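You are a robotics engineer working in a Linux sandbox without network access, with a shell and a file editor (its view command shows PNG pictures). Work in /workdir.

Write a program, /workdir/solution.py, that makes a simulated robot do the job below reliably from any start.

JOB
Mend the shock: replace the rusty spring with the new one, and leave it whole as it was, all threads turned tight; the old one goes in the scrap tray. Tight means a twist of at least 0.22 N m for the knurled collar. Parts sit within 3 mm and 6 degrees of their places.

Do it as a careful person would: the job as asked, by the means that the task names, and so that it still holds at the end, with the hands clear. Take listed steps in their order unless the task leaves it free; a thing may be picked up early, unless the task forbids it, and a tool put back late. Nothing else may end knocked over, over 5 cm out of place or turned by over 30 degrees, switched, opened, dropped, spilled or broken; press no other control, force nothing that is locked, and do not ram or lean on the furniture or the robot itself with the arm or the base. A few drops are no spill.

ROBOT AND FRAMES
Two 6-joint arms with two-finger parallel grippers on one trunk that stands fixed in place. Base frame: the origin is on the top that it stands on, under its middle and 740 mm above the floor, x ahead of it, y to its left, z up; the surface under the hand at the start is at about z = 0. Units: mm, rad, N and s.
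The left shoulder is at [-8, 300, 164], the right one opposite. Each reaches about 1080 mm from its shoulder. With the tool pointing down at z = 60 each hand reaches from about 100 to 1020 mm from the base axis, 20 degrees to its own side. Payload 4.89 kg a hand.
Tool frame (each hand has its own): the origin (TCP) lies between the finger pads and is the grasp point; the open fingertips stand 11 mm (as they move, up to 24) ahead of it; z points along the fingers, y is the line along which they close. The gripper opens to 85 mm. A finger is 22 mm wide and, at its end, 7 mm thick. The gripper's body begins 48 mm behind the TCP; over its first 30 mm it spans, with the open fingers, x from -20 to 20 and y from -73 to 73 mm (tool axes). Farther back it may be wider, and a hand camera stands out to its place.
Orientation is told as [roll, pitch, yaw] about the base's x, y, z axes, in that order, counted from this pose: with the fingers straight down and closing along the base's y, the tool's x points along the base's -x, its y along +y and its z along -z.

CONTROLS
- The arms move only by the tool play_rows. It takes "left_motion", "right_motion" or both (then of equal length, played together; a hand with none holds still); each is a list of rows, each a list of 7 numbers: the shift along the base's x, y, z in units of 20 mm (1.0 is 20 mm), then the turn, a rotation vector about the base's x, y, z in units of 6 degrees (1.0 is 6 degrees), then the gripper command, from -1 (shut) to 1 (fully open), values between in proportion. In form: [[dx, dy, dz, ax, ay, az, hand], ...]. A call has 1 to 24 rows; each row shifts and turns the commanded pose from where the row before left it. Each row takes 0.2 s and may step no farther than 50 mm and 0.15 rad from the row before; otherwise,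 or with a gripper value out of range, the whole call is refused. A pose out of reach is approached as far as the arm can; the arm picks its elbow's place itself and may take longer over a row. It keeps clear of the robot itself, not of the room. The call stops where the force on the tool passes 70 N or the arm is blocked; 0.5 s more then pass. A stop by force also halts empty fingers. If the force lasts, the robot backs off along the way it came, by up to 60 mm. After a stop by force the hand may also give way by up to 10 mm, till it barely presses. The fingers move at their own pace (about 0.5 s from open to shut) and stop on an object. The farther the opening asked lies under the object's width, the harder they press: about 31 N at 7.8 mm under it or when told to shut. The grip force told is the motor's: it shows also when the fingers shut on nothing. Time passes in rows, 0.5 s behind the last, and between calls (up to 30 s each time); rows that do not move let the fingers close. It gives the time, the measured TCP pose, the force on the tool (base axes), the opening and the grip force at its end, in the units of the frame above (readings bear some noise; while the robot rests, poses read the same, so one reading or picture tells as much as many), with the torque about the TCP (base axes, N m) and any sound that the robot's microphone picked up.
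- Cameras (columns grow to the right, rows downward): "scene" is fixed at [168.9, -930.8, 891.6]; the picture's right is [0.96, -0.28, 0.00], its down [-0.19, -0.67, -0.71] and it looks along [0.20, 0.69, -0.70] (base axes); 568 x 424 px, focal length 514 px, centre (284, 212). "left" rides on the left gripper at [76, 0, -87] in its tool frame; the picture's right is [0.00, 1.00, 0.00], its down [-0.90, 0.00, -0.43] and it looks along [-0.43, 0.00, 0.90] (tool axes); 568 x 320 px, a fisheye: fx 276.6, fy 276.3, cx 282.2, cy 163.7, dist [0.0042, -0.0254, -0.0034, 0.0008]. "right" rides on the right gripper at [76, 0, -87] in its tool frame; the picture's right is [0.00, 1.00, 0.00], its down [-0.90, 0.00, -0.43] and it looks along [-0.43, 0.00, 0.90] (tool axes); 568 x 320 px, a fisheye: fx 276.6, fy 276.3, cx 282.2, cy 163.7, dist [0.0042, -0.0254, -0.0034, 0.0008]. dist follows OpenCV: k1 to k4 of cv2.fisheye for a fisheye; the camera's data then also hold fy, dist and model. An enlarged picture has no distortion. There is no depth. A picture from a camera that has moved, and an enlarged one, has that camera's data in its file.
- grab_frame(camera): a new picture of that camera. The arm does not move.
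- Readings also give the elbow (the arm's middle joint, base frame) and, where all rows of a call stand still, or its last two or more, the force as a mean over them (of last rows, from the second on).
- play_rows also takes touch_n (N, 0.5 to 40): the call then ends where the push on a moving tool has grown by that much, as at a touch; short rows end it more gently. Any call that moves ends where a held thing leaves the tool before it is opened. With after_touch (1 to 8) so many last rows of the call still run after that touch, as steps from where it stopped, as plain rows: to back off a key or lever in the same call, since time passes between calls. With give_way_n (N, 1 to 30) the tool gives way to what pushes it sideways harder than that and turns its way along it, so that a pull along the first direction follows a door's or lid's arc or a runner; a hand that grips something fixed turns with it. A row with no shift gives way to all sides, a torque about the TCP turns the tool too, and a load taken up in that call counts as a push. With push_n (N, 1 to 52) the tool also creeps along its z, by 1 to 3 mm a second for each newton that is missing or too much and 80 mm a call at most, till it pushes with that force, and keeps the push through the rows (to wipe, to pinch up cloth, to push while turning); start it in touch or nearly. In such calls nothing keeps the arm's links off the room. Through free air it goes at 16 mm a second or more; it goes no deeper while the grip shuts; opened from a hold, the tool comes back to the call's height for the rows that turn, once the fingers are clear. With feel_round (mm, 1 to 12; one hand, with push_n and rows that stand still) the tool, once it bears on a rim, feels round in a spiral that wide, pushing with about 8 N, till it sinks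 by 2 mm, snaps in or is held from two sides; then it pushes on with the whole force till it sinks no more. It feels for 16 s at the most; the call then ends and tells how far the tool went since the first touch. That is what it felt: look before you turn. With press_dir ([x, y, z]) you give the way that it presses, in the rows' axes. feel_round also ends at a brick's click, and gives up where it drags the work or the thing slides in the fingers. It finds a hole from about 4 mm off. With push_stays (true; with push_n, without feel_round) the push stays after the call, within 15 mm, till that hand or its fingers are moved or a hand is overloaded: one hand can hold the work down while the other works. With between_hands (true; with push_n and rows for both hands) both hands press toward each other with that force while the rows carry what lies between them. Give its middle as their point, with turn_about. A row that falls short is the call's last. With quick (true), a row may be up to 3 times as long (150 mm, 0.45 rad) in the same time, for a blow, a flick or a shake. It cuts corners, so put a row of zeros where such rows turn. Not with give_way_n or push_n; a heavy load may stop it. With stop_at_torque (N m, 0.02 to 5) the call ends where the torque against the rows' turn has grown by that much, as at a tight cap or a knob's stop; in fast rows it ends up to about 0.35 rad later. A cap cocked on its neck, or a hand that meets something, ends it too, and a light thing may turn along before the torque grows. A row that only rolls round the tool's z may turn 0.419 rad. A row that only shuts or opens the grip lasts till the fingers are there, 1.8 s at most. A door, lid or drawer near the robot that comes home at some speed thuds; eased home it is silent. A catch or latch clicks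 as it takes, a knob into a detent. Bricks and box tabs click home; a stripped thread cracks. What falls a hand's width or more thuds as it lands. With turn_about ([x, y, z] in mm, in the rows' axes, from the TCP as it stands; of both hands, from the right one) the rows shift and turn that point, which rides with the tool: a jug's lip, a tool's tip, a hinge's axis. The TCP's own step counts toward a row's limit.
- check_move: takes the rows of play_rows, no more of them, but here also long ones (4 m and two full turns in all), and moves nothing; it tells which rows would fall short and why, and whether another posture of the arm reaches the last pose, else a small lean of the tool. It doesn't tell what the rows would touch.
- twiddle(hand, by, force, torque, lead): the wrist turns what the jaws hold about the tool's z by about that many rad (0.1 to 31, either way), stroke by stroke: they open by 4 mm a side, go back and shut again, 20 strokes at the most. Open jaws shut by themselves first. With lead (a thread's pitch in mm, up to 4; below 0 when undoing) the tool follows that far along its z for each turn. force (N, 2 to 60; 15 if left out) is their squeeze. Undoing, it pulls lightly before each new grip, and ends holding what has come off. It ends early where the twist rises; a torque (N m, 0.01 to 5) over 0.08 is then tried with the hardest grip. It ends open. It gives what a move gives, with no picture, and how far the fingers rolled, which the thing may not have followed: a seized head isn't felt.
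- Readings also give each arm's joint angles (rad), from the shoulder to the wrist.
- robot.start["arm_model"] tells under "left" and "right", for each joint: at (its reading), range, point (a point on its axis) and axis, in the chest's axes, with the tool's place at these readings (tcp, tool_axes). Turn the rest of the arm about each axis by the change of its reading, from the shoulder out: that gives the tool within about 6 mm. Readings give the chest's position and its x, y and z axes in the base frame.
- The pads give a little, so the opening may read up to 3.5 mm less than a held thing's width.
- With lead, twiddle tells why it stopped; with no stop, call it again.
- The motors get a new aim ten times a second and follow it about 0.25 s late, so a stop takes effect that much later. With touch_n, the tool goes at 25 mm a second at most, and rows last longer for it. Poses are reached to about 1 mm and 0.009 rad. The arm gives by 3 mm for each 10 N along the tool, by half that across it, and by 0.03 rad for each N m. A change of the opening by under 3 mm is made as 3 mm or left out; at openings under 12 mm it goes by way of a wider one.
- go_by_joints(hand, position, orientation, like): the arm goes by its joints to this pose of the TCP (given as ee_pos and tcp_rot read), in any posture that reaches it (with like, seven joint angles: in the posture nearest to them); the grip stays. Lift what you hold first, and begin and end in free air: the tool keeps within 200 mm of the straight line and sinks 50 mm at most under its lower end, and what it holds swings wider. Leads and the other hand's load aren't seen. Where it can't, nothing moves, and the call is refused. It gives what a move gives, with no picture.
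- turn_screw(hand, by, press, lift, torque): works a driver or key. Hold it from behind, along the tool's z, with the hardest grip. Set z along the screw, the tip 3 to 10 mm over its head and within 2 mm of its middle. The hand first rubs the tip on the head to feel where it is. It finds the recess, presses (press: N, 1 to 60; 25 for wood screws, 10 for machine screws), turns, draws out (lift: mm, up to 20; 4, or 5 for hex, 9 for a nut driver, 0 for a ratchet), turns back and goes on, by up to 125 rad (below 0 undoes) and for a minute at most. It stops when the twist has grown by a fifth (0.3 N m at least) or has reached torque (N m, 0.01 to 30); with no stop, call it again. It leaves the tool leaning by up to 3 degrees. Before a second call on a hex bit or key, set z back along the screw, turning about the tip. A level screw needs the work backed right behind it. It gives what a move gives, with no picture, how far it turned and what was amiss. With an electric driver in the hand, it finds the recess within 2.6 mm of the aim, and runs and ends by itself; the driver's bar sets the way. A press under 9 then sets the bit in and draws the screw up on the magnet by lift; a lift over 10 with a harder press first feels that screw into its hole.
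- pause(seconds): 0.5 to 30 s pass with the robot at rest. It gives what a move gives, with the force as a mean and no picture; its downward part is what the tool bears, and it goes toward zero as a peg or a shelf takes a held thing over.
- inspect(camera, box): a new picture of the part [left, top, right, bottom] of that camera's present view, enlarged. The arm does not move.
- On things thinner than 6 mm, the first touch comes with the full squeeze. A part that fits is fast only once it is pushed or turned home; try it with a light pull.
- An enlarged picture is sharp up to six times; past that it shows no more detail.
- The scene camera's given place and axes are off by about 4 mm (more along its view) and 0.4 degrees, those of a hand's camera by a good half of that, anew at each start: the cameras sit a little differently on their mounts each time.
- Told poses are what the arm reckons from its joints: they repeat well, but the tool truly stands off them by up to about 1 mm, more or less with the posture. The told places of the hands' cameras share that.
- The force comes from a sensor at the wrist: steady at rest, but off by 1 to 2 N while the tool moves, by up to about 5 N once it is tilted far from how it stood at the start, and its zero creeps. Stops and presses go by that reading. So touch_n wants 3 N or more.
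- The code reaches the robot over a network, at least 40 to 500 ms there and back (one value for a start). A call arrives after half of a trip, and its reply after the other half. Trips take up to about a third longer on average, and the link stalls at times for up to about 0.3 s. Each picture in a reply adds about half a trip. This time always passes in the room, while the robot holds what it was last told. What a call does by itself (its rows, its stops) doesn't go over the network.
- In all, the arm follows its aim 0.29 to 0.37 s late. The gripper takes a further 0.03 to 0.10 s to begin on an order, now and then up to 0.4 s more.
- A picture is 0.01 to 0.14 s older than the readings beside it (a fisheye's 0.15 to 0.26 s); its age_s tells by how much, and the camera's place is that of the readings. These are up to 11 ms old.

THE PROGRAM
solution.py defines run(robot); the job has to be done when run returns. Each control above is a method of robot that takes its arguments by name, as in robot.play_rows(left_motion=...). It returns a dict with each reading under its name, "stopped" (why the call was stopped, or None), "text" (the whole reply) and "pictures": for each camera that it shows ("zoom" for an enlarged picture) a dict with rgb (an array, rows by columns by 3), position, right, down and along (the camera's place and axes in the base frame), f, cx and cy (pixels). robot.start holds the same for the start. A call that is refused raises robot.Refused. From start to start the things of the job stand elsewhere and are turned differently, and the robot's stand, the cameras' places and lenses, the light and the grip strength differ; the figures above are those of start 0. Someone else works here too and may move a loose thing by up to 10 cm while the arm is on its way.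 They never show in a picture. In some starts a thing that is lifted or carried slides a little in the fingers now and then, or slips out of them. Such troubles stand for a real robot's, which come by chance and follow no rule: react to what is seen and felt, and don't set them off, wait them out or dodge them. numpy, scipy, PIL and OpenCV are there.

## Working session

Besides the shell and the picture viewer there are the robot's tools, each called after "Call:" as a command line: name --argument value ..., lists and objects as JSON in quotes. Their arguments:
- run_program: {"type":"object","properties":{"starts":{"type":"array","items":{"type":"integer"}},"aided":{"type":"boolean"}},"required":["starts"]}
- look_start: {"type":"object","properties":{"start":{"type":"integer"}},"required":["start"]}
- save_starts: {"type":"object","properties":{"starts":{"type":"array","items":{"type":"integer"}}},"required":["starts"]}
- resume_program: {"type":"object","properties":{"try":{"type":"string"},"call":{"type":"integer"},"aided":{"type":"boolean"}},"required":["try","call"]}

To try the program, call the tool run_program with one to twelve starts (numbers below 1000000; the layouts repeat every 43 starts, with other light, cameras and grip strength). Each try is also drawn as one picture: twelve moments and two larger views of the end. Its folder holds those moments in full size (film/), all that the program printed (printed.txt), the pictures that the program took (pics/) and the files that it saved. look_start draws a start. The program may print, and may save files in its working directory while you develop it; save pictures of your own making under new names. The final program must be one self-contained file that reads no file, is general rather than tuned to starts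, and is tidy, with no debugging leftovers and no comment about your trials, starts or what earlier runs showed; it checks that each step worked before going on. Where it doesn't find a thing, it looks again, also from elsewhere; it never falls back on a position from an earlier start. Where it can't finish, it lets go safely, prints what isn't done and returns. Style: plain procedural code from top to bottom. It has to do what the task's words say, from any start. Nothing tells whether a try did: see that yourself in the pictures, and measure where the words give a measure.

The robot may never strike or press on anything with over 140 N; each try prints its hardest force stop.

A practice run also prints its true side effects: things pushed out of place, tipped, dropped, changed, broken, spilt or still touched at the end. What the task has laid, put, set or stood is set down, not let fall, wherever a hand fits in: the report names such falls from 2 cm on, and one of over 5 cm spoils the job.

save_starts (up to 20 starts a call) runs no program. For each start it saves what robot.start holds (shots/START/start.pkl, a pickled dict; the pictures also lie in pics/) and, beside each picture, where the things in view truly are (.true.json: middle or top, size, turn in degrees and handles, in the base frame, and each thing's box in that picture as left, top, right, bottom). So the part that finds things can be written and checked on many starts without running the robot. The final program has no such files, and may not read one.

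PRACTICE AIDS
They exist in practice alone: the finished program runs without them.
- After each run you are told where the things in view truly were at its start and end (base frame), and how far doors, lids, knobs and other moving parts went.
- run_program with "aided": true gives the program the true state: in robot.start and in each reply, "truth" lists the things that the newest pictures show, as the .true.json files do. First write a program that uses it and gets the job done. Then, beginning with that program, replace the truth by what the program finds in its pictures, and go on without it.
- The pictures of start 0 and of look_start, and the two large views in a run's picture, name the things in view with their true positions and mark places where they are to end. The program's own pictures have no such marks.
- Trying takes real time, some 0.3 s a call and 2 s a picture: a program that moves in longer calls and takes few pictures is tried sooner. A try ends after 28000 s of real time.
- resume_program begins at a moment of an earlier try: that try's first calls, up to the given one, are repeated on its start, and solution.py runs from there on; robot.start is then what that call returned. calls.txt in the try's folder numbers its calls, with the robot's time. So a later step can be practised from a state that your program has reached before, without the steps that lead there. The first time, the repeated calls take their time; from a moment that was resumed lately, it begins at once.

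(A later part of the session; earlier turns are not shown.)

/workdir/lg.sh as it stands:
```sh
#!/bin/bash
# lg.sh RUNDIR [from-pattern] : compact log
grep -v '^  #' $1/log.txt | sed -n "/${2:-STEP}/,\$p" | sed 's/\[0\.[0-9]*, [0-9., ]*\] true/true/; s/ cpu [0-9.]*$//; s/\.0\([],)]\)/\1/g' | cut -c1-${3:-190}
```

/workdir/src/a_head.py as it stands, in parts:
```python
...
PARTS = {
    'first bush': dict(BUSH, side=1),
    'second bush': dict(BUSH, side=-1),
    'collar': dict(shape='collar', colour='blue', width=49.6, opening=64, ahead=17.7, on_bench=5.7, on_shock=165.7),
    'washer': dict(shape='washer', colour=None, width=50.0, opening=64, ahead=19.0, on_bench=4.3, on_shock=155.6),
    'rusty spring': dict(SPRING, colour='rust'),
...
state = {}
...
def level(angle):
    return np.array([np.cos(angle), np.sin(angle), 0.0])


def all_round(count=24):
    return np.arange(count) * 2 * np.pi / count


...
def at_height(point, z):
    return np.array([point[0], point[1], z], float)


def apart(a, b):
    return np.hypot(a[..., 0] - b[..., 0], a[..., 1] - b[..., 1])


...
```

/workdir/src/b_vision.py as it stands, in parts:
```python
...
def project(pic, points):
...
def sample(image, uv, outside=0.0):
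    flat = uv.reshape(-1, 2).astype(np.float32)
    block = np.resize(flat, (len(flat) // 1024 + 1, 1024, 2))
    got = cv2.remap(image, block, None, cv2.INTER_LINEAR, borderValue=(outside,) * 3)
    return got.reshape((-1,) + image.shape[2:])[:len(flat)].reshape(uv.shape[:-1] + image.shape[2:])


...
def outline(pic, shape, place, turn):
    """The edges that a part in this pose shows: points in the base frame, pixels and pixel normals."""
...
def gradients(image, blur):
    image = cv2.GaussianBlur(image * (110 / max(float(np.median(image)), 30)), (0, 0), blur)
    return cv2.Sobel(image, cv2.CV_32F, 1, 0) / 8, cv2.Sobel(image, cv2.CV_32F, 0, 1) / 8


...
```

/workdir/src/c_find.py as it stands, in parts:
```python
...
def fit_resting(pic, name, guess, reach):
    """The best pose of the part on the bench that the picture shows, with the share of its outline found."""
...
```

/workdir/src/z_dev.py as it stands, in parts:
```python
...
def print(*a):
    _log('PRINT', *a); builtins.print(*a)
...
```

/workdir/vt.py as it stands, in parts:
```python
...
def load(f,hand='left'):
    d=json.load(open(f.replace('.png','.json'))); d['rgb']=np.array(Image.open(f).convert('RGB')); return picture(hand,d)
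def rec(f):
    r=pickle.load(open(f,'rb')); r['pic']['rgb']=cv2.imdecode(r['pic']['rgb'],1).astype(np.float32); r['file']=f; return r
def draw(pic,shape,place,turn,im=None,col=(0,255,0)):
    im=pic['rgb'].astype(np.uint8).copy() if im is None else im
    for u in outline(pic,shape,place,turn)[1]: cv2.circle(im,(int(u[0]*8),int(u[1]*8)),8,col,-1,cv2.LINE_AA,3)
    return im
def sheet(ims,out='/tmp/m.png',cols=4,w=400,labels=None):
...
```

View /tmp/m.png

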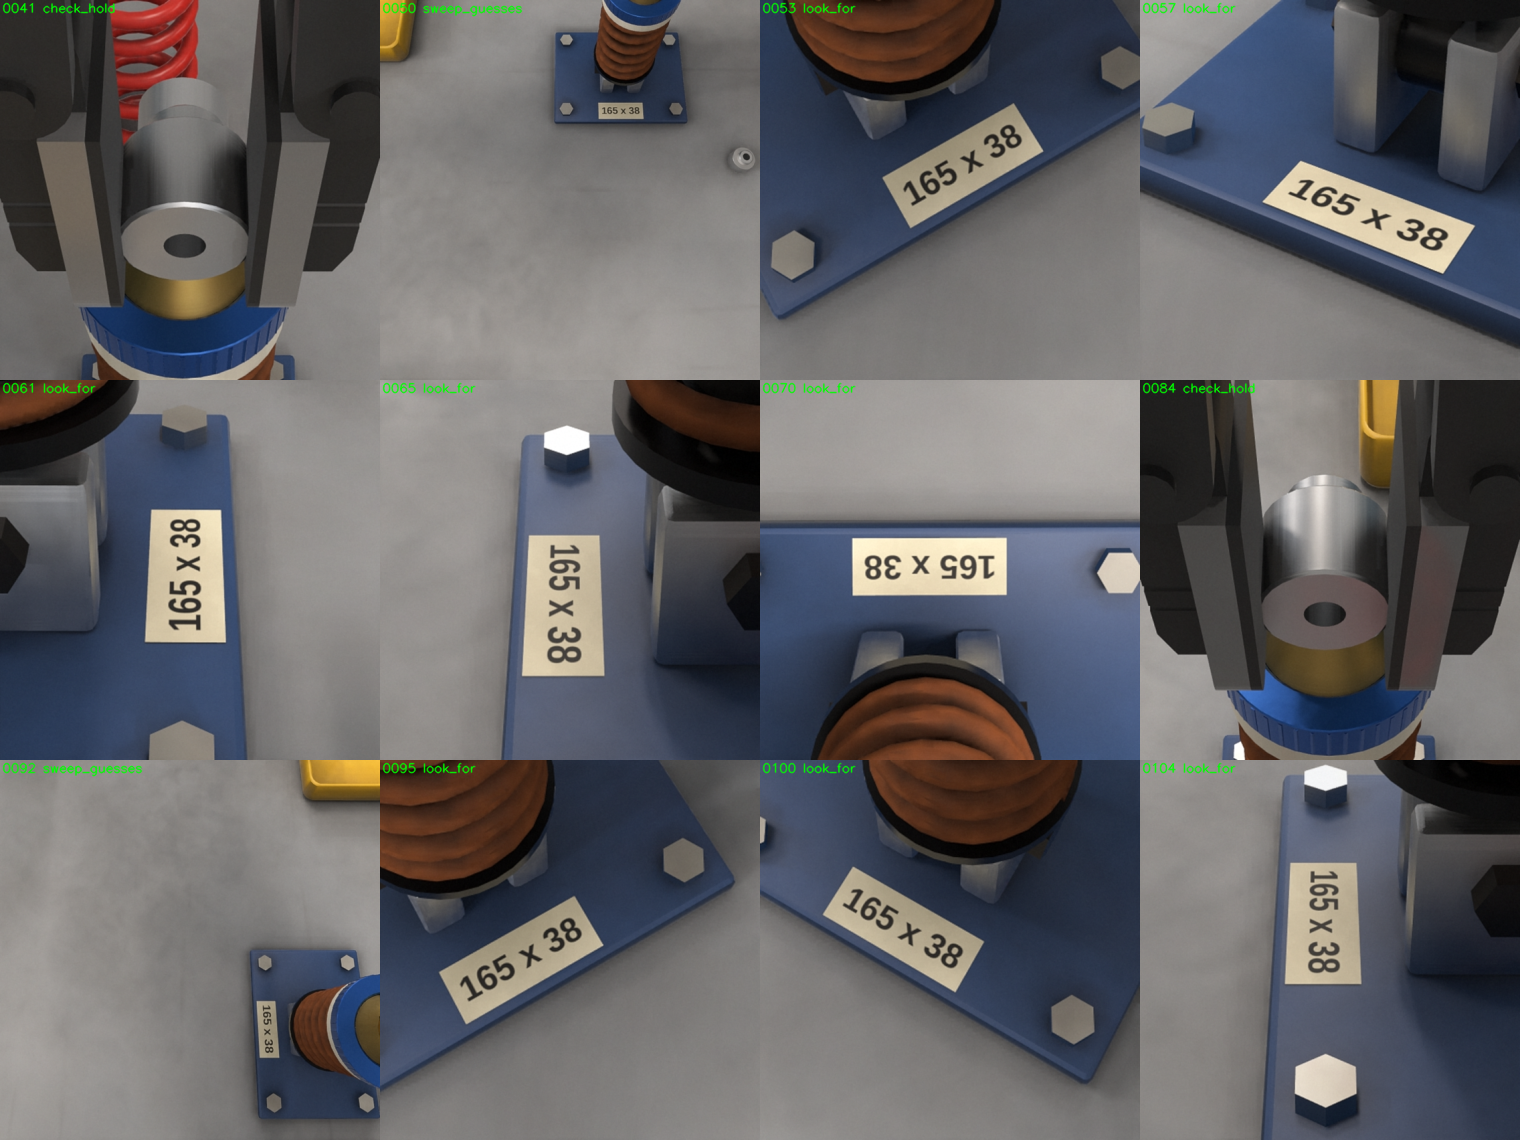

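```bash
cd /workdir && sed -i "s|sed 's/\\\\\[0|sed 's/np.float64//g; s/(the readings are from.*//; s/\\\\[0|" lg.sh && cat lg.sh && ./lg.sh runs/024_start3 'STEP pull out the second' 200 | grep -v 'clearest.*look_for' | sed '/STEP push in the second/q' | sed '/STEP see how/,/STEP screw/d' | sed 's/first bush/b1/g; s/second bush/b2/g; s/fit_resting look_for/fit/' | cut -c1-175
```

```text
#!/bin/bash
# lg.sh RUNDIR [from-pattern] : compact log
grep -v '^  #' $1/log.txt | sed -n "/${2:-STEP}/,\$p" | sed 's/np.float64//g; s/(the readings are from.*//; s/\[0\.[0-9]*, [0-9., ]*\] true/true/; s/ cpu [0-9.]*$//; s/\.0\([],)]\)/\1/g' | cut -c1-${3:-190}
STEP pull out the b2 call 47 t 85.0
* check_hold b2 inhand [-6.2, 0, 18.2] ax [-1, 0.001, -0.017] ph 163 world [248.5, -83.1, 236.7] [0.96] true [([197, 88, 10], -135, 90), ([250, -81, 238], 132, 90)]
* clearest b2 left [391.8, -15.8, 27.6] yaw -45 pitch 0.02 crowd 0 from set_down
!!! FORCED DROP b2 [362.2, -31.3, 254.9]
PRINT Trying to pull out the b2: the b2 slipped out of the fingers.
* patch_guesses b2 patch [362.2, -31.3, 0] -> [([358, -23, 9], (0), 0.59), ([519, -82, 10], (-0.4), 0.58)] true [([197, 88, 10], -135, 90), ([364, -21, 10], 176, 90)]
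* fit b2 [362.1, -24.1, 9.3] ax [0.084, 0.997, 0] ph 85 0.71 true [([197, 88, 10], -135, 90), ([364, -21, 10], 176, 90)]
* fit b2 [362.4, -24, 9.4] ax [0.082, 0.997, 0.007] ph 50 0.62 true [([197, 88, 10], -135, 90), ([364, -21, 10], 176, 90)]
* fit b2 [362.2, -24, 9.3] ax [0.072, 0.997, 0] ph 85 0.83 true [([197, 88, 10], -135, 90), ([364, -21, 10], 176, 90)]
* fit b2 [362.2, -24.9, 7.5] ax [0.074, 0.996, 0.045] ph 81 0.73 true [([197, 88, 10], -135, 90), ([364, -21, 10], 176, 90)]
* fit b2 [362, -24.3, 9.4] ax [0.086, 0.996, -0.01] ph -96 0.77 true [([197, 88, 10], -135, 90), ([364, -21, 10], 176, 90)]
STEP take off the collar call 91 t 172.1
* check_hold collar inhand [-0.2, 0, 17.6] ax [0.005, -0.003, -1] ph -78 world [248.2, -49.1, 237.6] [0.89] true [([249, -50, 238], -149, 0)]
* clearest collar left [343.9, 68.1, 23.3] yaw -30 pitch 0.01 crowd 0 from set_down
!!! FORCED DROP collar [284.9, -4.1, 255]
PRINT Trying to take off the collar: the collar slipped out of the fingers.
* look_on_shock collar None true [([287, 2, 13], -168, 16)]
* colour_guesses collar [[272, -12, 0], [648, -472, 0], [268, -80, 0], [612, -380, 0]]
* fit collar [287.8, 2, 8.1] ax [-0.13, 0.165, 0.978] ph 0 0.58 true [([287, 2, 13], -168, 16)]
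* fit collar [285.7, 1.7, 11.5] ax [0.186, 0.197, 0.963] ph -1 0.97 true [([287, 2, 13], -168, 16)]
* fit collar [287.3, 1.9, 8.9] ax [-0.143, 0.148, 0.979] ph 1 0.66 true [([287, 2, 13], -168, 16)]
* fit collar [288.1, 4.2, 5.7] ax [0, 0, 1] ph 0 0.48 true [([287, 2, 13], -168, 16)]
* fit collar [284.1, 2.7, 9.9] ax [0.297, 0.041, 0.954] ph 0 0.82 true [([287, 2, 13], -168, 16)]
STEP lift off the washer call 186 t 363.9
* check_hold washer inhand [-0.7, 0, 19.8] ax [0.015, -0.002, -1] ph -179 world [249.3, -49, 234.8] [0.84] true [([250, -49, 236], -89, 0)]
* clearest washer left [375.7, 68.2, 24.1] yaw -30 pitch 0.02 crowd 0 from set_down
* fit collar [285.7, 1.7, 11.7] ax [0.187, 0.201, 0.962] ph -1 0.96 true [([287, 2, 13], -168, 16)]
* clearest collar left [285.5, 1.3, 31.7] yaw -120 pitch -0.30 crowd 17 from take_from_bench
* precheck [-0.3, -0.7, 0] [0.95]
* check_hold collar inhand [4.5, 0, 18.2] ax [-0.009, 0.061, -0.998] ph 60 world [246.9, -48.5, 223] [0.95] true [([248, -49, 223], 57, 5)]
* look_on_shock collar [248.8, -49.3, 165.8] ax [0, 0, 1] ph 0 [0.92] true [([250, -50, 166], -49, 0)]
STEP push in the b1 call 366 t 739.8
* fit b1 [194.1, 90.6, 9.3] ax [0.697, -0.718, 0] ph -45 0.90 true [([197, 88, 10], -135, 90), ([364, -21, 10], 176, 90)]
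* clearest b1 left [190.2, 94.5, 26.3] yaw -45 pitch 0.00 crowd 0 from take_from_bench
* precheck [0.2, 0, 0] [0.91]
!!! FORCED DROP b1 [237.7, 3.7, 254.9]
PRINT Trying to push in the b1: the b1 slipped out of the fingers.
* look_on_shock b1 None true [([411, 44, 10], -141, 90), ([364, -21, 10], 176, 90)]
* patch_guesses b1 patch [237.7, 3.5, 0] -> [([214, -60, 9], (0), 0.55)] true [([411, 44, 10], -141, 90), ([364, -21, 10], 176, 90)]
* fit b1 [214.1, -59.7, 7.5] ax [0.979, 0.003, 0.202] ph 0 0.63 true [([411, 44, 10], -141, 90), ([364, -21, 10], 176, 90)]
* fit b1 [213.8, -59.9, 8.4] ax [0.977, 0.004, 0.213] ph 0 0.67 true [([411, 44, 10], -141, 90), ([364, -21, 10], 176, 90)]
* fit b1 [214, -56.9, 9.3] ax [-1, 0.001, 0] ph 179 0.61 true [([411, 44, 10], -141, 90), ([364, -21, 10], 176, 90)]
* fit b1 [214.5, -53.9, 9.3] ax [-1, 0.001, 0] ph 179 0.65 true [([411, 44, 10], -141, 90), ([364, -21, 10], 176, 90)]
PRINT Trying to push in the b1: the left hand fell short of its aim.
* look_on_shock b1 None true [([411, 44, 10], -141, 90), ([364, -21, 10], 176, 90)]
* patch_guesses b1 patch [237.7, 3.5, 0] -> [([214, -56, 8], (-0.1), 0.66), ([215, -39, 9], (0), 0.64), ([214, 4, 9], (0), 0.54)] true [([411, 44, 10], -141, 90), ([364, -21, 
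* fit b1 [214.1, -59.8, 8.4] ax [0.974, 0.001, 0.228] ph 0 0.68 true [([411, 44, 10], -141, 90), ([364, -21, 10], 176, 90)]
* fit b1 [213.3, -60.3, 11] ax [0.993, -0, 0.115] ph 0 0.64 true [([411, 44, 10], -141, 90), ([364, -21, 10], 176, 90)]
* fit b1 [209.9, -51.6, 9.3] ax [-0.021, 1, 0] ph 91 0.43 true [([411, 44, 10], -141, 90), ([364, -21, 10], 176, 90)]
* fit b1 [214.2, -60.1, 8.4] ax [0.985, 0.003, 0.17] ph 0 0.66 true [([411, 44, 10], -141, 90), ([364, -21, 10], 176, 90)]
* fit b1 [214.2, -60.1, 9.8] ax [0.989, 0.001, 0.147] ph 0 0.61 true [([411, 44, 10], -141, 90), ([364, -21, 10], 176, 90)]
* fit b1 [214, -60, 8.1] ax [0.977, 0.008, 0.213] ph 0 0.62 true [([411, 44, 10], -141, 90), ([364, -21, 10], 176, 90)]
* fit b1 [213.8, -59.8, 8.5] ax [0.979, 0.002, 0.204] ph 0 0.66 true [([411, 44, 10], -141, 90), ([364, -21, 10], 176, 90)]
* fit b1 [214, -57, 9.3] ax [-1, 0.002, 0] ph 179 0.64 true [([411, 44, 10], -141, 90), ([364, -21, 10], 176, 90)]
* fit b1 [214.5, -53.8, 9.3] ax [-1, 0, 0] ph 179 0.69 true [([411, 44, 10], -141, 90), ([364, -21, 10], 176, 90)]
* clearest b1 left [219.5, -53.8, 28.5] yaw 0 pitch -0.30 crowd 75 from take_from_bench
PRINT Trying to push in the b1: the left hand was stopped: stopped in row 10 (left hand): the force on the tool passed its limit at 86 N 
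* fit b1 [211.8, -56.3, 9.1] ax [-0.001, -0.998, 0.069] ph -90 0.56 true [([411, 44, 10], -141, 90), ([364, -21, 10], 176, 90)]
* fit b1 [213.3, -60.2, 10] ax [0.993, -0.001, 0.121] ph 0 0.67 true [([411, 44, 10], -141, 90), ([364, -21, 10], 176, 90)]
* fit b1 [214.8, -58.1, 7.4] ax [-0.909, 0.028, -0.417] ph 2 0.48 true [([411, 44, 10], -141, 90), ([364, -21, 10], 176, 90)]
* fit b1 [213.9, -60.6, 10.6] ax [0.991, 0.002, 0.134] ph 0 0.63 true [([411, 44, 10], -141, 90), ([364, -21, 10], 176, 90)]
* fit b1 [214, -59.7, 8] ax [0.981, 0.002, 0.194] ph 0 0.62 true [([411, 44, 10], -141, 90), ([364, -21, 10], 176, 90)]
* fit b1 [213.7, -60, 8.7] ax [0.978, 0.002, 0.21] ph 0 0.65 true [([411, 44, 10], -141, 90), ([364, -21, 10], 176, 90)]
* fit b1 [213.9, -56.7, 9.3] ax [-1, -0, 0] ph -179 0.66 true [([411, 44, 10], -141, 90), ([364, -21, 10], 176, 90)]
* fit b1 [214.7, -53.9, 9.3] ax [-1, -0.01, 0] ph -179 0.64 true [([411, 44, 10], -141, 90), ([364, -21, 10], 176, 90)]
* patch_guesses b1 patch [213.3, -60.2, 0] -> [([213, -38, 10], (0.1), 0.65), ([213, -59, 13], (0.2), 0.64)] true [([411, 44, 10], -141, 90), ([364, -21, 10], 176, 90)]
* fit b1 [214, -38.2, 10.4] ax [0.994, 0.003, 0.111] ph 0 0.64 true [([411, 44, 10], -141, 90), ([364, -21, 10], 176, 90)]
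* fit b1 [211.7, -42.2, 9.3] ax [0.008, 1, 0] ph 89 0.52 true [([411, 44, 10], -141, 90), ([364, -21, 10], 176, 90)]
* fit b1 [207.8, -50.1, 12.4] ax [0.107, 0.978, -0.177] ph -93 0.55 true [([411, 44, 10], -141, 90), ([364, -21, 10], 176, 90)]
* fit b1 [213.9, -59.9, 9.2] ax [0.988, 0.003, 0.157] ph 0 0.66 true [([411, 44, 10], -141, 90), ([364, -21, 10], 176, 90)]
* fit b1 [213.5, -60.1, 8.6] ax [0.972, 0.006, 0.235] ph 0 0.61 true [([411, 44, 10], -141, 90), ([364, -21, 10], 176, 90)]
* fit b1 [214, -59.5, 8.4] ax [0.981, 0.004, 0.195] ph 0 0.61 true [([411, 44, 10], -141, 90), ([364, -21, 10], 176, 90)]
* fit b1 [213.8, -59.7, 8.6] ax [0.977, 0.002, 0.212] ph 0 0.66 true [([411, 44, 10], -141, 90), ([364, -21, 10], 176, 90)]
* fit b1 [214, -57, 9.3] ax [-1, -0.003, 0] ph -179 0.65 true [([411, 44, 10], -141, 90), ([364, -21, 10], 176, 90)]
* fit b1 [214.7, -53.9, 9.3] ax [-1, -0.004, 0] ph -179 0.67 true [([411, 44, 10], -141, 90), ([364, -21, 10], 176, 90)]
* fit b1 [214, -60.1, 9.2] ax [0.972, 0.002, 0.235] ph 0 0.65 true [([411, 44, 10], -141, 90), ([364, -21, 10], 176, 90)]
* patch_guesses b1 patch [213.3, -230.2, 0] -> [] true [([411, 44, 10], -141, 90), ([364, -21, 10], 176, 90)]
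* patch_guesses b1 patch [43.3, -60.2, 0] -> [([73, -27, 9], (0.2), 0.59), ([73, -35, 9], (0.1), 0.56)] true [([411, 44, 10], -141, 90), ([364, -21, 10], 176, 90)]
* fit b1 [84.4, -30.5, 8.7] ax [-0.991, 0.125, 0.038] ph 167 0.40 true [([411, 44, 10], -141, 90), ([364, -21, 10], 176, 90)]
* fit b1 [85, -37.8, 9.3] ax [-0.999, 0.054, 0] ph 176 0.47 true [([411, 44, 10], -141, 90), ([364, -21, 10], 176, 90)]
* fit b1 [92.2, -37.7, 9.3] ax [-0.205, -0.979, 0] ph -101 0.08 true [([411, 44, 10], -141, 90), ([364, -21, 10], 176, 90)]
* patch_guesses b1 patch [383.3, -60.2, 0] -> [([409, 42, 9], (0), 0.64), ([282, 2, 9], (0), 0.5)] true [([411, 44, 10], -141, 90), ([364, -21, 10], 176, 90)]
* fit b1 [412.1, 42.2, 9.3] ax [-0.602, 0.799, 0] ph 127 0.67 true [([411, 44, 10], -141, 90), ([364, -21, 10], 176, 90)]
* fit b1 [411.3, 42.1, 12.3] ax [-0.625, 0.78, 0.017] ph 124 0.76 true [([411, 44, 10], -141, 90), ([364, -21, 10], 176, 90)]
* fit b1 [413.1, 42.3, 9.3] ax [-0.67, 0.743, 0] ph 132 0.50 true [([411, 44, 10], -141, 90), ([364, -21, 10], 176, 90)]
* fit b1 [412.4, 42, 9.3] ax [-0.645, 0.764, 0] ph 130 0.73 true [([411, 44, 10], -141, 90), ([364, -21, 10], 176, 90)]
* fit b1 [412.4, 42.4, 9.3] ax [-0.639, 0.769, 0] ph 129 0.79 true [([411, 44, 10], -141, 90), ([364, -21, 10], 176, 90)]
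* clearest b1 left [415.9, 38.2, 26.3] yaw -50 pitch 0.00 crowd 0 from take_from_bench
* precheck [0.4, -0.4, 0] [0.7]
* check_hold b1 inhand [3.5, 0, 16.7] ax [0.999, -0.003, -0.039] ph 7 world [248.5, -19.2, 239.6] [0.81] true [([249, -23, 239], 0, 89), ([364, -21, 10], 176, 90)]
* look_on_shock b1 [248.7, -32.6, 196.7] ax [0.002, -1, 0] ph -89 [0.98] true [([250, -37, 195], 0, 90), ([364, -21, 10], 176, 90)]
STEP push in the b2 call 616 t 1305.7
```

```bash
cd /workdir && for r in 012 013 014 015 016 017 018 019 020 021 022 023; do n=$(ls -d runs/${r}_* 2>/dev/null | wc -l); echo "run $r n=$n: $(for d in runs/${r}_*; do grep -h 'slipped\|left the tool' $d/printed.txt 2>/dev/null | sed "s|.*: the ||; s| slipped.*||; s|^|${d##*start}:|" ; done | tr '\n' ' ')"; done; grep -h "slipped" runs/024_start9/printed.txt; grep -c FORCED runs/024_start9/log.txt
```

```text
run 012 n=1: 
run 013 n=1: 
run 014 n=1: 
run 015 n=1: 
run 016 n=1: 
run 017 n=1: 
run 018 n=1: 
run 019 n=12: 0:first bush 4:rusty spring 4:new spring 
run 020 n=2: 0:rusty spring 
run 021 n=12: 0:washer 26:rusty spring 26:rusty spring 8:rusty spring 
run 022 n=3: 
run 023 n=9: 
Trying to fit the new spring: the new spring slipped out of the fingers.
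Trying to fit the washer: the washer slipped out of the fingers.
Trying to push in the second bush: the second bush slipped out of the fingers.
2
```

```bash
cd /workdir && cat > lg.sh <<'EOF'
#!/bin/bash
# lg.sh RUNDIR [from-pattern] [to-pattern] [width]: compact log
grep -v '^  #' $1/log.txt | sed -n "/${2:-STEP}/,\$p" | sed "1!{/${3:-NEVER}/q}" | grep -v 'clearest.*look_for' | sed 's/np.float64//g; s/(the readings are from.*//; s/\[0\.[0-9]*, [0-9., ]*\] true/true/; s/ cpu [0-9.]*$//; s/\.0\([],)]\)/\1/g; s/first bush/b1/g; s/second bush/b2/g; s/fit_resting look_for/fit/; s/, /,/g' | cut -c1-${4:-160}
EOF
./lg.sh runs/024_start7 'STEP push in the first' | grep -v '^\* fit\|-> \[\]' | head -30; grep -A1 'out of reach' runs/024_start7/log.txt | grep '#' | cut -c1-260 | head -6; grep -B4 -m1 'out of reach' runs/024_start7/log.txt | cut -c1-150
```

```text
STEP push in the b1 call 365 t 733.0
* clearest b1 left [203.4,-91.5,26.3] yaw -60 pitch 0.00 crowd 0 from take_from_bench
* precheck [0.2,0.1,0] [0.92]
PRINT Trying to push in the b1: the fingers missed the b1.
* patch_guesses b1 patch [206.1,-96.2,0] -> [([315,-60,11],(0.2),0.62),([213,-160,9],(0),0.62),([316,-38,9],(0.2),0.6)] true [([212,-164,10],-4,90),([460,51,10]
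* clearest b1 left [212.9,-154.8,26.6] yaw -93 pitch 0.00 crowd 7 from take_from_bench
* precheck [0.3,-0.2,0] [0.86]
!!! FORCED DROP b1 [333.4,-34.5,254.7]
PRINT Trying to push in the b1: the b1 slipped out of the fingers.
* look_on_shock b1 None true [([-2774,-556,-730],-9,90),([460,51,10],-10,90)]
* patch_guesses b1 patch [333.1,-34.9,0] -> [([315,-61,9],(-0.1),0.79),([315,-39,9],(-0.1),0.74)] true [([-2961,-525,-730],171,90),([460,51,10],-10,90)]
* patch_guesses b1 patch [333.1,-204.9,0] -> [([313,-57,8],(-0.3),0.67)] true [([-2961,-525,-730],171,90),([460,51,10],-10,90)]
* patch_guesses b1 patch [163.1,-34.9,0] -> [([313,-60,11],(0.2),0.55),([313,-101,8],(0.1),0.52)] true [([-2961,-525,-730],171,90),([460,51,10],-10,90)]
* patch_guesses b1 patch [333.1,135.1,0] -> [([313,4,9],(0),0.51)] true [([-2961,-525,-730],171,90),([460,51,10],-10,90)]
* patch_guesses b1 patch [503.1,-204.9,0] -> [([579,-132,9],(0),0.53),([603,-255,14],(-0.2),0.52)] true [([-2961,-525,-730],171,90),([460,51,10],-10,90)]
* patch_guesses b1 patch [503.1,135.1,0] -> [([388,3,11],(0.3),0.6)] true [([-2961,-525,-730],171,90),([460,51,10],-10,90)]
* patch_guesses b1 patch [673.1,-34.9,0] -> [([622,-153,17],(0.1),0.64),([762,-172,10],(0.3),0.52)] true [([-2961,-525,-730],171,90),([460,51,10],-10,90)]
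* patch_guesses b1 patch [503.1,-374.9,0] -> [([629,-353,10],(-0.3),0.54)] true [([-2961,-525,-730],171,90),([460,51,10],-10,90)]
* patch_guesses b1 patch [673.1,-204.9,0] -> [([663,-284,9],(0),0.58),([601,-80,9],(0),0.56),([565,-145,9],(0),0.54),([707,-283,9],(0),0.51),([551,-156,9],(0),0
* patch_guesses b1 patch [673.1,-374.9,0] -> [([783,-479,9],(0.2),0.59),([625,-359,8],(-0.2),0.56),([782,-496,9],(0),0.54),([653,-428,7],(0.2),0.52)] true [([-2
* patch_guesses b1 patch [673.1,305.1,0] -> [([792,288,9],(0),0.51)] true [([-2961,-525,-730],171,90),([460,51,10],-10,90)]
* patch_guesses b1 patch [503.1,-544.9,0] -> [([635,-485,11],(0.1),0.51),([647,-493,11],(0.1),0.5)] true [([-2961,-525,-730],171,90),([460,51,10],-10,90)]
PRINT Trying to push in the b1: the left hand fell short of its aim.
* look_on_shock b1 None true [([-2961,-525,-730],171,90),([460,51,10],-10,90)]
* patch_guesses b1 patch [333.1,-34.9,0] -> [([316,-61,9],(0),0.7),([316,-39,10],(-0.1),0.69),([315,4,11],(-1),0.54)] true [([-2961,-525,-730],171,90),([460,51,
* patch_guesses b1 patch [333.1,-204.9,0] -> [([316,-60,9],(0),0.64),([387,-104,11],(-0.1),0.51),([313,-82,11],(0.1),0.5)] true [([-2961,-525,-730],171,90),([46
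* clearest b1 left [321.2,-53.6,28.5] yaw 0 pitch -0.30 crowd 73 from take_from_bench
PRINT Trying to push in the b1: the left hand was stopped: stopped in row 10 (left hand): the force on the tool passed its limit at 87 N 
* clearest b1 left [328.5,-52.9,28.5] yaw 0 pitch 0.55 crowd 86 from take_from_bench
PRINT Trying to push in the b1: the left hand was stopped: stopped in row 11 (left hand): the force on the tool passed its limit at 70 N 
  #609 1405.0 l [377.3, -269.3, 422.7] [-0.003, -0.007, -0.007] F [0.4, 0.8, 1.0] Tz 0.02 w 85.3 0.0 left hand out of reach, approached as far as the arm can: row 3 (row 3: joint 3 at its end (1 is at the shoulder); short by 34.0 mm and 0.0 rad)
  #858 2069.4 l [413.4, -251.5, 423.5] [0.004, -0.005, -1.576] F [0.1, 0.5, 0.3] Tz 0.03 w 85.3 0.1 left hand out of reach, approached as far as the arm can: row 3 (row 3: joint 3 at its end (1 is at the shoulder); short by 33.0 mm and 0.0 rad)
  #860 2071.8 l [413.2, -250.7, 425.4] [0.003, -0.009, -1.576] F [0.3, 0.4, 0.7] Tz 0.03 w 85.3 0.1 left hand out of reach, approached as far as the arm can: row 1 (row 1: joint 3 at its end (1 is at the shoulder); short by 24.0 mm and 0.0 rad)
  #862 2074.1 l [412.3, -249.7, 428.1] [0.005, -0.011, -1.576] F [0.8, 0.8, 0.7] Tz 0.03 w 85.3 0.0 left hand out of reach, approached as far as the arm can: row 1 (row 1: joint 3 at its end (1 is at the shoulder); short by 22.0 mm and 0.0 rad)
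  #864 2076.5 l [412.0, -248.2, 430.9] [0.005, -0.012, -1.576] F [0.6, 0.6, 0.6] Tz 0.02 w 85.3 0.0 left hand out of reach, approached as far as the arm can: row 1 (row 1: joint 3 at its end (1 is at the shoulder); short by 19.0 mm and 0.0 rad)
  #866 2078.9 l [411.9, -248.1, 433.7] [0.014, -0.016, -1.576] F [0.7, 0.3, 0.6] Tz 0.01 w 85.3 0.0 left hand out of reach, approached as far as the arm can: row 1 (row 1: joint 3 at its end (1 is at the shoulder); short by 16.0 mm and 0.0 rad)
  #607 1390.6 l [378.3, -270.2, 352.4] [0.002, 0.0, -0.007] F [0.1, 0.1, 1.0] Tz 0.02 w 85.3 0.1 
  #608 inspect left
* patch_guesses first bush patch [503.1, -544.9, 0.0] -> [([635.0, -485.0, 11.0], np.float64(0.1), 0.51), ([647.0, -493.0, 11.0], np.float64(0.1), 0.5
* clearest first bush right [579.2, -484.6, 110.7] yaw 0 pitch -0.50 crowd 0 from look_for cpu 0.1
  #609 1405.0 l [377.3, -269.3, 422.7] [-0.003, -0.007, -0.007] F [0.4, 0.8, 1.0] Tz 0.02 w 85.3 0.0 left hand out of reach, approached as far as the 
```

```bash
cd /workdir && cat > /tmp/t6.py <<'EOF'
exec(open('vt.py').read())
ims=[]
for n in (50,57,61,92):
    r=rec('runs/024_start2/view_%04d.pkl'%n); pic=r['pic']; s=at_height(r['state']['shock'],0)
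    g=np.stack(np.meshgrid(np.arange(70,-70,-0.25),np.arange(70,-70,-0.25),[8.0],indexing='ij'),-1)[:,:,0]+s
    im=sample(pic['rgb'],project(pic,g)).astype(np.uint8).copy()
    for k in range(0,561,40):
        cv2.line(im,(k,0),(k,560),(0,255,0) if k==280 else (90,160,90),1); cv2.line(im,(0,k),(560,k),(0,255,0) if k==280 else (90,160,90),1)
    ims.append(im)
Image.fromarray(np.vstack([np.hstack(ims[:2]),np.hstack(ims[2:])])).save('/tmp/m.png')
EOF
python3 /tmp/t6.py
```

```text
(no output)
```

View /tmp/m.png

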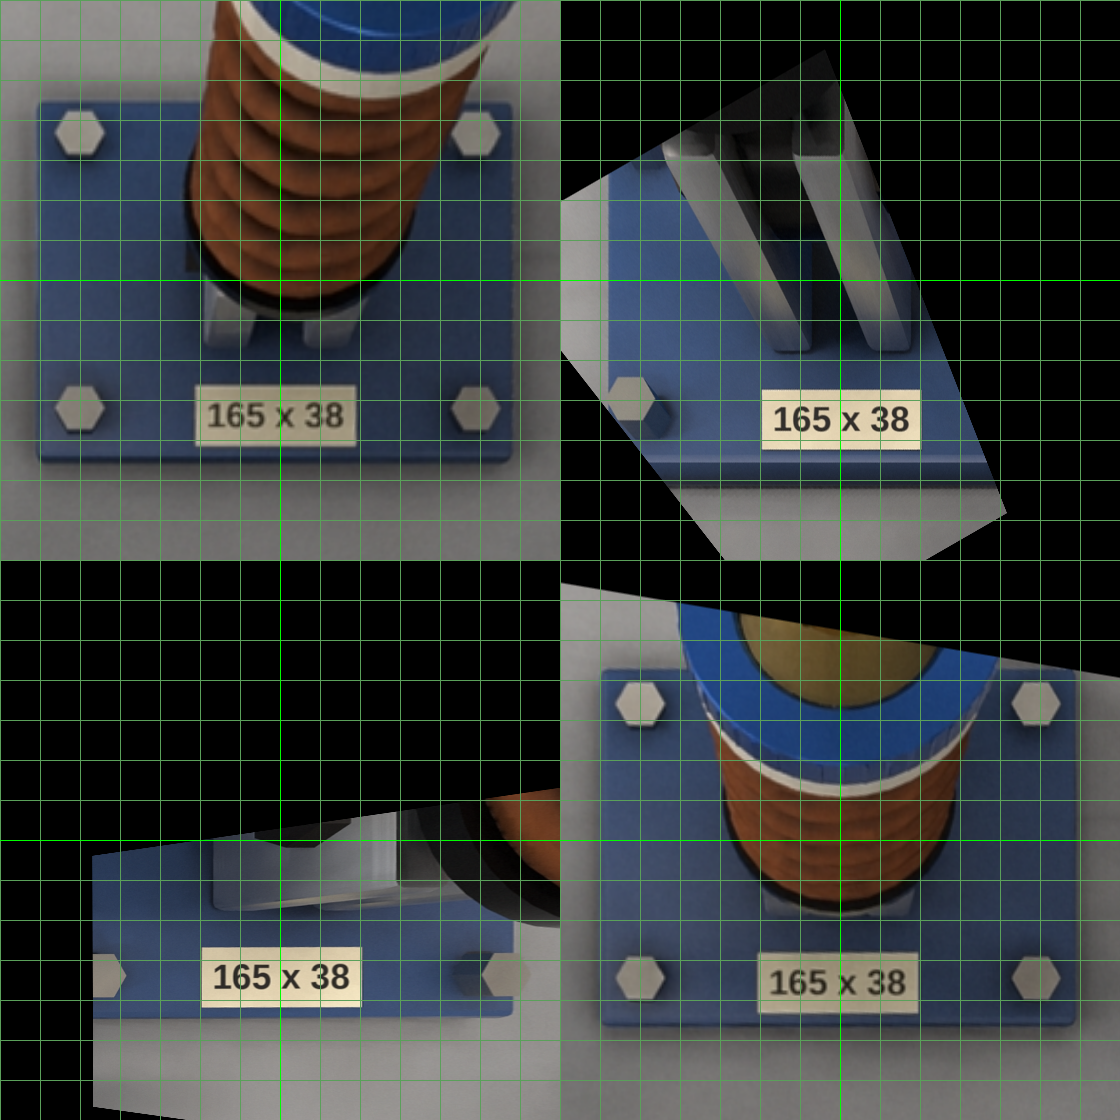

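```bash
cd /workdir && cat > /tmp/t7.py <<'EOF'
exec(open('vt.py').read())
KEY={'collar': 'knurled collar', 'washer': 'nylon washer', 'first bush': 'eye bush', 'second bush': 'eye bush'}
D=[]
files=sorted(glob.glob('runs/02[34]*/view_*.pkl'))
part=int(sys.argv[1])
for f in files[part::2]:
    r=pickle.load(open(f,'rb')); name=r['locals'].get('name','')
    if r['caller']!='look_for' or name not in KEY: continue
    r=rec(f); state.update(r['state'])
    p,t,s=fit_resting(r['pic'],name,r['locals']['guess'],r['locals']['reach'])
    tr=[np.array(x['centre'],float) for x in (r['truth'] or []) if x['name']==KEY[name]]
    d=min([np.linalg.norm(p-c) for c in tr]+[999])
    near=min([apart(r['locals']['guess'],c) for c in tr if c[2]<75]+[999])
    D.append(dict(f=f,name=name,p=p,t=t,s=s,d=d,near=near,reach=r['locals']['reach']))
pickle.dump(D,open('/tmp/D%d.pkl'%part,'wb')); print(len(D))
EOF
(python3 /tmp/t7.py 0 & python3 /tmp/t7.py 1; wait)
cat > /tmp/t8.py <<'EOF'
exec(open('vt.py').read())
D=pickle.load(open('/tmp/D0.pkl','rb'))+pickle.load(open('/tmp/D1.pkl','rb'))
def stray(pic,shape,place,turn):
    pts,uv,n=outline(pic,shape,place,turn)
    scale=pic['f'][0]/np.linalg.norm(place-pic['eye'])
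    gx,gy=gradients(pic['rgb'],1.2); mag=np.sqrt((gx**2+gy**2).mean(-1))
    region=np.zeros(mag.shape,np.uint8); cv2.fillConvexPoly(region,cv2.convexHull(uv.astype(np.int32)),1)
    near=np.zeros(mag.shape,np.uint8)
    for u,m in zip(uv,n):
        a=np.array([m[1],-m[0]])*scale*1.2
        cv2.line(near,tuple((u-a).astype(int).tolist()),tuple((u+a).astype(int).tolist()),1,max(int(1.6*scale),4))
    inside=(region>0)&(near==0)
    if inside.sum()<5: return 9,9
    on=sample(mag,uv)
    return float(np.sqrt((mag[inside]**2).mean())/np.sqrt((mag[near>0]**2).mean())), float(np.percentile(mag[inside],90))
for d in D:
    if d['s']<0.42: continue
    r=rec(d['f']); d['stray'],d['abs']=stray(r['pic'],PARTS[d['name']]['shape'],d['p'],d['t'])
import collections
for shape in ('bush','washer','collar'):
    for lab,sel in (('true',lambda d:d['d']<6),('off',lambda d:d['d']>=6 and d['near']<d['reach']+10),('false',lambda d:d['d']>=6 and d['near']>=d['reach']+10)):
        L=[d for d in D if PARTS[d['name']]['shape']==shape and sel(d) and d['s']>=0.42]
        if L: print(shape,lab,len(L),'share',np.percentile([d['s'] for d in L],[0,10,50,90,100]).round(2),'stray',np.percentile([d['stray'] for d in L],[0,10,50,90,100]).round(2),'abs',np.percentile([d['abs'] for d in L],[0,10,50,90,100]).round(1))
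pickle.dump(D,open('/tmp/D.pkl','wb'))
EOF
python3 /tmp/t8.py
```

```text
178
186
bush true 77 share [0.5  0.67 0.79 0.89 0.93] stray [0.14 0.19 0.4  0.74 0.79] abs [1.4 2.1 2.9 8.1 9.3]
bush off 4 share [0.61 0.62 0.67 0.69 0.7 ] stray [0.66 0.67 0.71 0.89 0.95] abs [ 7.8  8.1  9.1 19.4 23.8]
bush false 182 share [0.43 0.52 0.64 0.68 0.71] stray [0.15 0.86 0.99 1.08 1.4 ] abs [ 1.3 24.  28.  31.4 33.1]
washer true 34 share [0.61 0.85 0.95 0.98 0.99] stray [0.08 0.09 0.12 0.15 0.18] abs [0.9 0.9 1.1 1.3 1.5]
washer off 2 share [0.67 0.71 0.83 0.95 0.98] stray [0.08 0.08 0.09 0.11 0.11] abs [1.  1.  1.1 1.2 1.3]
washer false 9 share [0.53 0.55 0.6  0.83 0.98] stray [0.07 0.09 0.24 0.35 0.43] abs [0.3 0.3 0.5 1.6 2.8]
collar true 23 share [0.58 0.79 0.92 0.94 0.97] stray [0.24 0.24 0.27 0.52 0.83] abs [0.9 1.  1.1 3.4 4.4]
collar off 1 share [0.48 0.48 0.48 0.48 0.48] stray [0.88 0.88 0.88 0.88 0.88] abs [4. 4. 4. 4. 4.]
collar false 3 share [0.45 0.45 0.46 0.47 0.47] stray [0.04 0.22 0.94 1.2  1.27] abs [0.4 0.9 2.7 3.  3.1]
```

```bash
cd /workdir && cat > /tmp/t9.py <<'EOF'
exec(open('vt.py').read())
D=[d for d in pickle.load(open('/tmp/D.pkl','rb')) if d['s']>=0.42]
for d in D:
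    r=rec(d['f']); pic=r['pic']; d['pic']=pic
    if PARTS[d['name']]['shape']=='bush':
        g=gradients(pic['rgb'],1.2); mag=np.sqrt((g[0]**2+g[1]**2).mean(-1))
        pts=np.array([6*level(a)+z*Z for a in all_round() for z in (-4,0,4)])
        d['m']=sample(mag,project(pic,d['p']+pts@d['t'].T)).mean()
B=[d for d in D if 'm' in d]
for lab,L in (('true',[d for d in B if d['d']<6]),('false',[d for d in B if d['d']>=6])):
    print(lab,np.percentile([d['m'] for d in L],[0,2,5,10,50,90,98,100]).round(1))
S=[d for d in D if d['d']>=6 and (d['abs']<15) and d['s']>0.5]+sorted([d for d in D if d['d']<6],key=lambda d:d['s'])[:8]
print(len(S))
sheet([draw(d['pic'],PARTS[d['name']]['shape'],d['p'],d['t']) for d in S[:24]],cols=6,w=260,labels=['%s %s %.2f d%d'%(d['f'][7:8]+d['f'][14:].replace('/view','')[:-4],d['name'][:3],d['s'],d['d']) for d in S])
EOF
python3 /tmp/t9.py
```

```text
true [0.9 1.1 1.2 1.4 2.  3.5 4.1 4.2]
false [ 0.4  2.   3.7  4.   4.9  8.3 11.3 12.3]
23
```

View /tmp/m.png

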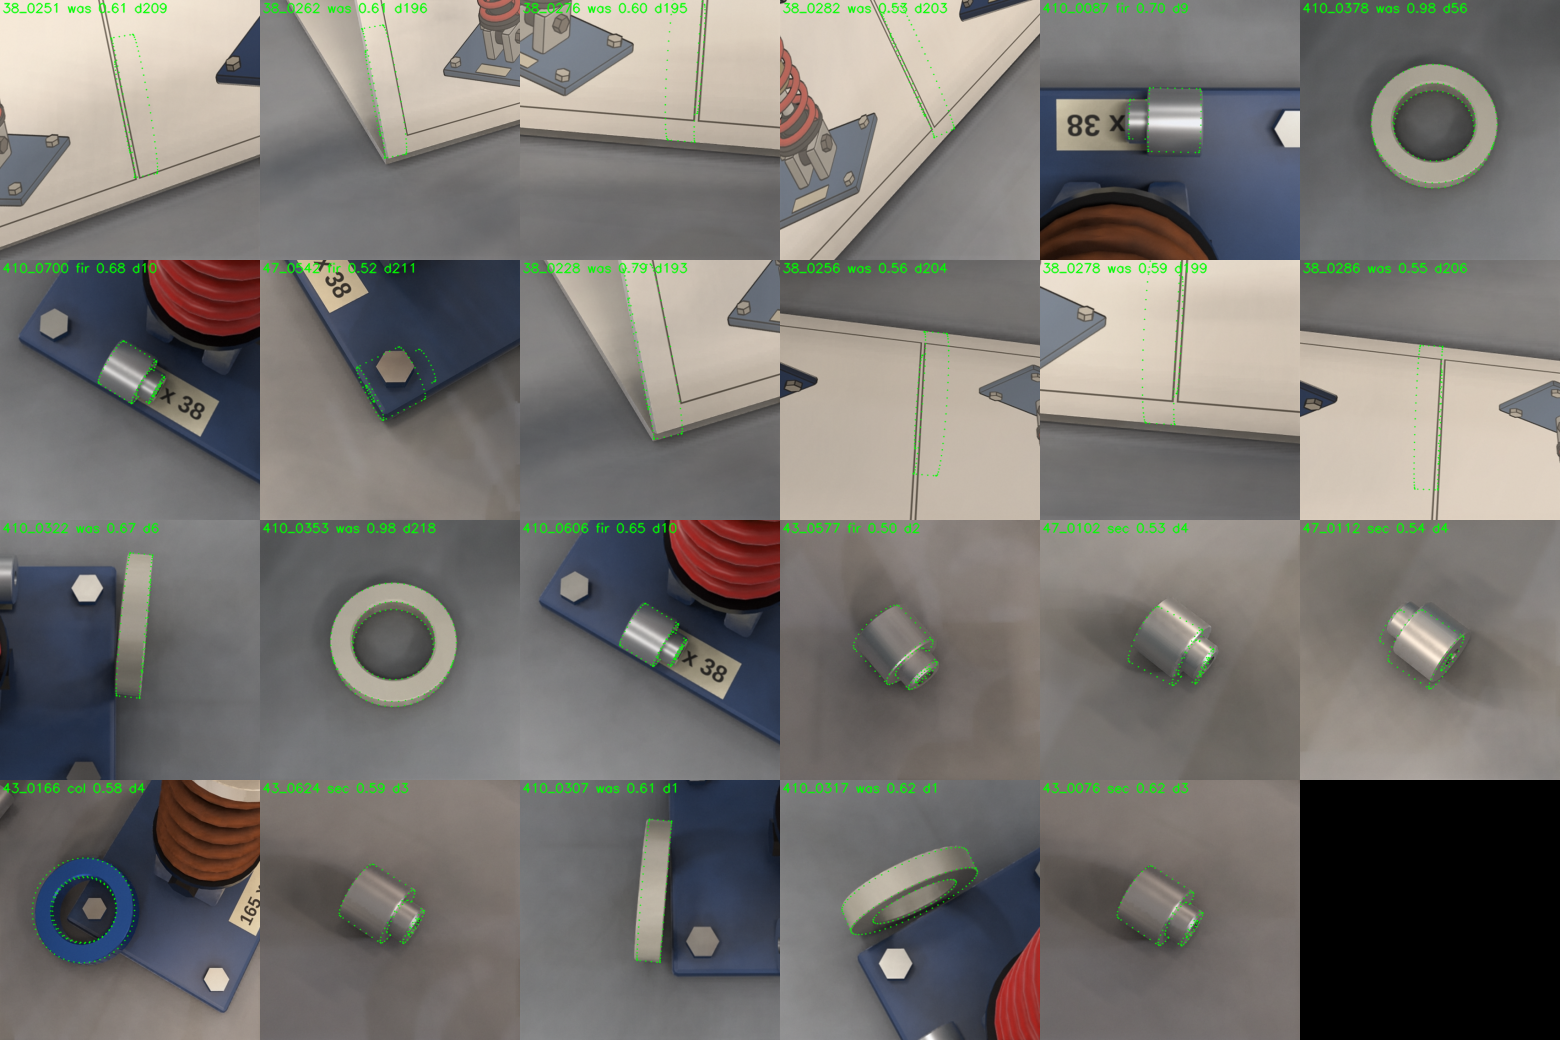

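```bash
cd /workdir && ./lg.sh runs/024_start10 'STEP fit the washer' 'STEP screw' 190 | cut -c1-200; grep -B3 'out of reach' runs/024_start10/log.txt runs/024_start3/log.txt -h | cut -c1-250
```

```text
STEP fit the washer call 266 t 513.5
* fit washer [292.2,89.1,4.3] ax [0,0,1] ph 0 0.95 [0.95] true [([291,89,5],-119,0)]
* clearest washer left [292.2,89.1,23.3] yaw -30 pitch 0.00 crowd 0 from take_from_bench
* precheck [-0.2,0,0] [0.97]
!!! FORCED DROP washer [315.2,33.6,254.4]
PRINT Trying to fit the washer: the washer slipped out of the fingers.
* patch_guesses washer patch [315.5,33.2,0] -> [([331,-42,25],(0),0.5)] true [([332,17,24],174,90)]
* patch_guesses washer patch [315.5,-136.8,0] -> [([305,-57,25],(0),0.61),([391,-26,25],(0),0.59),([302,-94,25],(0),0.55)] true [([332,17,24],174,90)]
* patch_guesses washer patch [145.5,33.2,0] -> [([0,-29,29],(0),0.78)] true [([332,17,24],174,90)]
PRINT Trying to fit the washer: the left hand fell short of its aim.
* patch_guesses washer patch [315.5,33.2,0] -> [([334,17,25],(0),0.71)] true [([332,17,24],174,90)]
* fit washer [333.1,17.6,25] ax [0.096,0.995,0] ph 84 0.88 true [([332,17,24],174,90)]
* fit washer [333,16.4,25] ax [0.096,0.995,0] ph 84 0.61 true [([332,17,24],174,90)]
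* fit washer [333.6,17.1,25] ax [0.103,0.995,0] ph 84 0.76 true [([332,17,24],174,90)]
* fit washer [333.2,16.3,25] ax [0.095,0.995,0] ph 84 0.62 true [([332,17,24],174,90)]
* fit washer [335,17.1,30] ax [0.104,0.995,0.01] ph 83 0.67 true [([332,17,24],174,90)]
* fit washer [333.4,17.5,25] ax [0.094,0.996,0] ph 84 0.84 true [([332,17,24],174,90)]
* clearest washer left [335.1,35.8,29.7] yaw 84 pitch 1.00 crowd 20 from take_from_bench
* precheck [-0,0.3,0] [0.75]
* check_hold washer inhand [6.8,-0,19.1] ax [-0.534,0.003,-0.846] ph -179 world [333.9,16.6,81.8] [0.74] true [([334,16,82],175,90)]
* clearest washer left [273.8,-176.2,24.1] yaw -59 pitch -0.56 crowd 0 from set_down
* fit washer [279.1,-180.2,4.3] ax [0,0,1] ph 0 0.98 [0.98] true [([334,16,82],175,90)]
* clearest washer left [281.6,-184.6,26] yaw -59 pitch 0.55 crowd 0 from take_from_bench
* precheck [0.2,-0.1,0] [0.94]
* check_hold washer inhand [-7,0,22.3] ax [0.532,0.002,-0.847] ph 115 world [279.5,-180.3,60.8] [0.95] true [([279,-180,61],-8,180)]
* clearest washer left [280.2,-184.2,26.9] yaw -45 pitch 0.56 crowd 0 from set_down
* fit washer [277.6,-180.3,4.3] ax [0,0,1] ph 0 0.98 [0.98] true [([279,-180,61],-8,180)]
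* clearest washer left [280.1,-184.6,26] yaw -59 pitch 0.55 crowd 0 from take_from_bench
* precheck [-0,0.2,0] [0.94]
* check_hold washer inhand [-7.2,0,21.9] ax [0.538,-0.004,-0.843] ph 115 world [277.6,-179.8,60.5] [0.87] true [([277,-180,61],8,180)]
* clearest washer left [280,-184,26.6] yaw -45 pitch 0.57 crowd 0 from set_down
* fit washer [277.2,-179.9,4.3] ax [0,0,1] ph 0 0.98 [0.98] true [([276,-180,5],23,180)]
* clearest washer left [279.7,-184.2,26] yaw -59 pitch 0.55 crowd 0 from take_from_bench
* precheck [-0.1,0.3,0] [0.94]
* check_hold washer inhand [-6.5,0,21.5] ax [0.545,-0,-0.838] ph 115 world [276.6,-178.7,61.2] [0.91] true [([276,-179,62],22,180)]
* clearest washer left [280.5,-184.5,25.9] yaw -45 pitch 0.58 crowd 0 from set_down
PRINT Trying to fit the washer: the washer could not be taken the right way up.
* fit washer [276.8,-179.9,4.3] ax [0,0,1] ph 0 0.96 [0.96] true [([276,-180,5],37,180)]
* fit washer [276.8,-179.9,4.3] ax [0,0,1] ph 0 0.98 [0.98] true [([276,-180,5],37,180)]
* clearest washer left [274.3,-175.6,26] yaw -59 pitch -0.55 crowd 0 from take_from_bench
* precheck [0.1,-0.3,0] [0.98]
* check_hold washer inhand [7.1,0,20.2] ax [-0.515,-0.003,-0.857] ph 116 world [276.9,-179.6,61.5] [0.79] true [([277,-179,61],38,180)]
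* clearest washer left [213.8,-112.2,25.3] yaw -59 pitch -0.54 crowd 0 from set_down
* fit washer [216.4,-116,4.3] ax [0,0,1] ph 0 0.97 [0.97] true [([215,-116,5],38,180)]
* clearest washer left [216.4,-116,23.3] yaw -30 pitch 0.00 crowd 0 from take_from_bench
* precheck [0.1,0.1,0] [0.98]
* check_hold washer inhand [0.1,0,19] ax [0.015,-0.002,-1] ph 150 world [351.1,-49.5,219.6] [0.83] true [([350,-50,220],68,180)]
* look_on_shock washer [350.6,-50,156.5] ax [0,0,1] ph 0 [0.81] true [([350,-50,156],68,180)]
STEP screw the collar tight call 483 t 915.5
  #293 inspect left
* patch_guesses washer patch [145.5, 33.2, 0.0] -> [([0.0, -29.0, 29.0], np.float64(0.0), 0.78)] true [([332.0, 17.0, 24.0], 174.0, 90)] cpu 5.1
* clearest washer left [0.3, -28.7, 125.0] yaw -120 pitch 0.00 crowd 0 from look_for cpu 0.1
  #294 575.0 l [39.1, -17.8, 270.9] [-0.004, 0.002, -1.461] F [0.7, 2.3, 0.7] Tz 0.02 w 85.2 0.1 left hand out of reach, approached as far as the arm can: row 23 (row 23: the arm would meet the robot's body; short by 6.0 mm and 0.087 rad)
--
* clearest first bush left [103.2, -53.9, 211.6] yaw -180 pitch 0.50 crowd 0 from look_for cpu 0.1
  #411 834.9 l [213.4, -0.9, 345.8] [0.003, -0.499, -1.571] F [0.2, 0.6, -0.5] Tz 0.0 w 85.1 0.1 
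  #412 839.8 l [103.3, -54.1, 346.3] [0.0, 0.499, 3.142] F [2.9, -1.0, 0.0] Tz 0.06 w 85.1 0.1 
  #413 842.1 l [103.2, -54.0, 216.8] [-0.002, 0.499, 3.142] F [2.1, -0.8, 0.7] Tz 0.05 w 85.1 0.1 left hand out of reach, approached as far as the arm can: row 6 (row 6: the arm would meet the robot's body; short by 4.0 mm and 0.0 rad)
```

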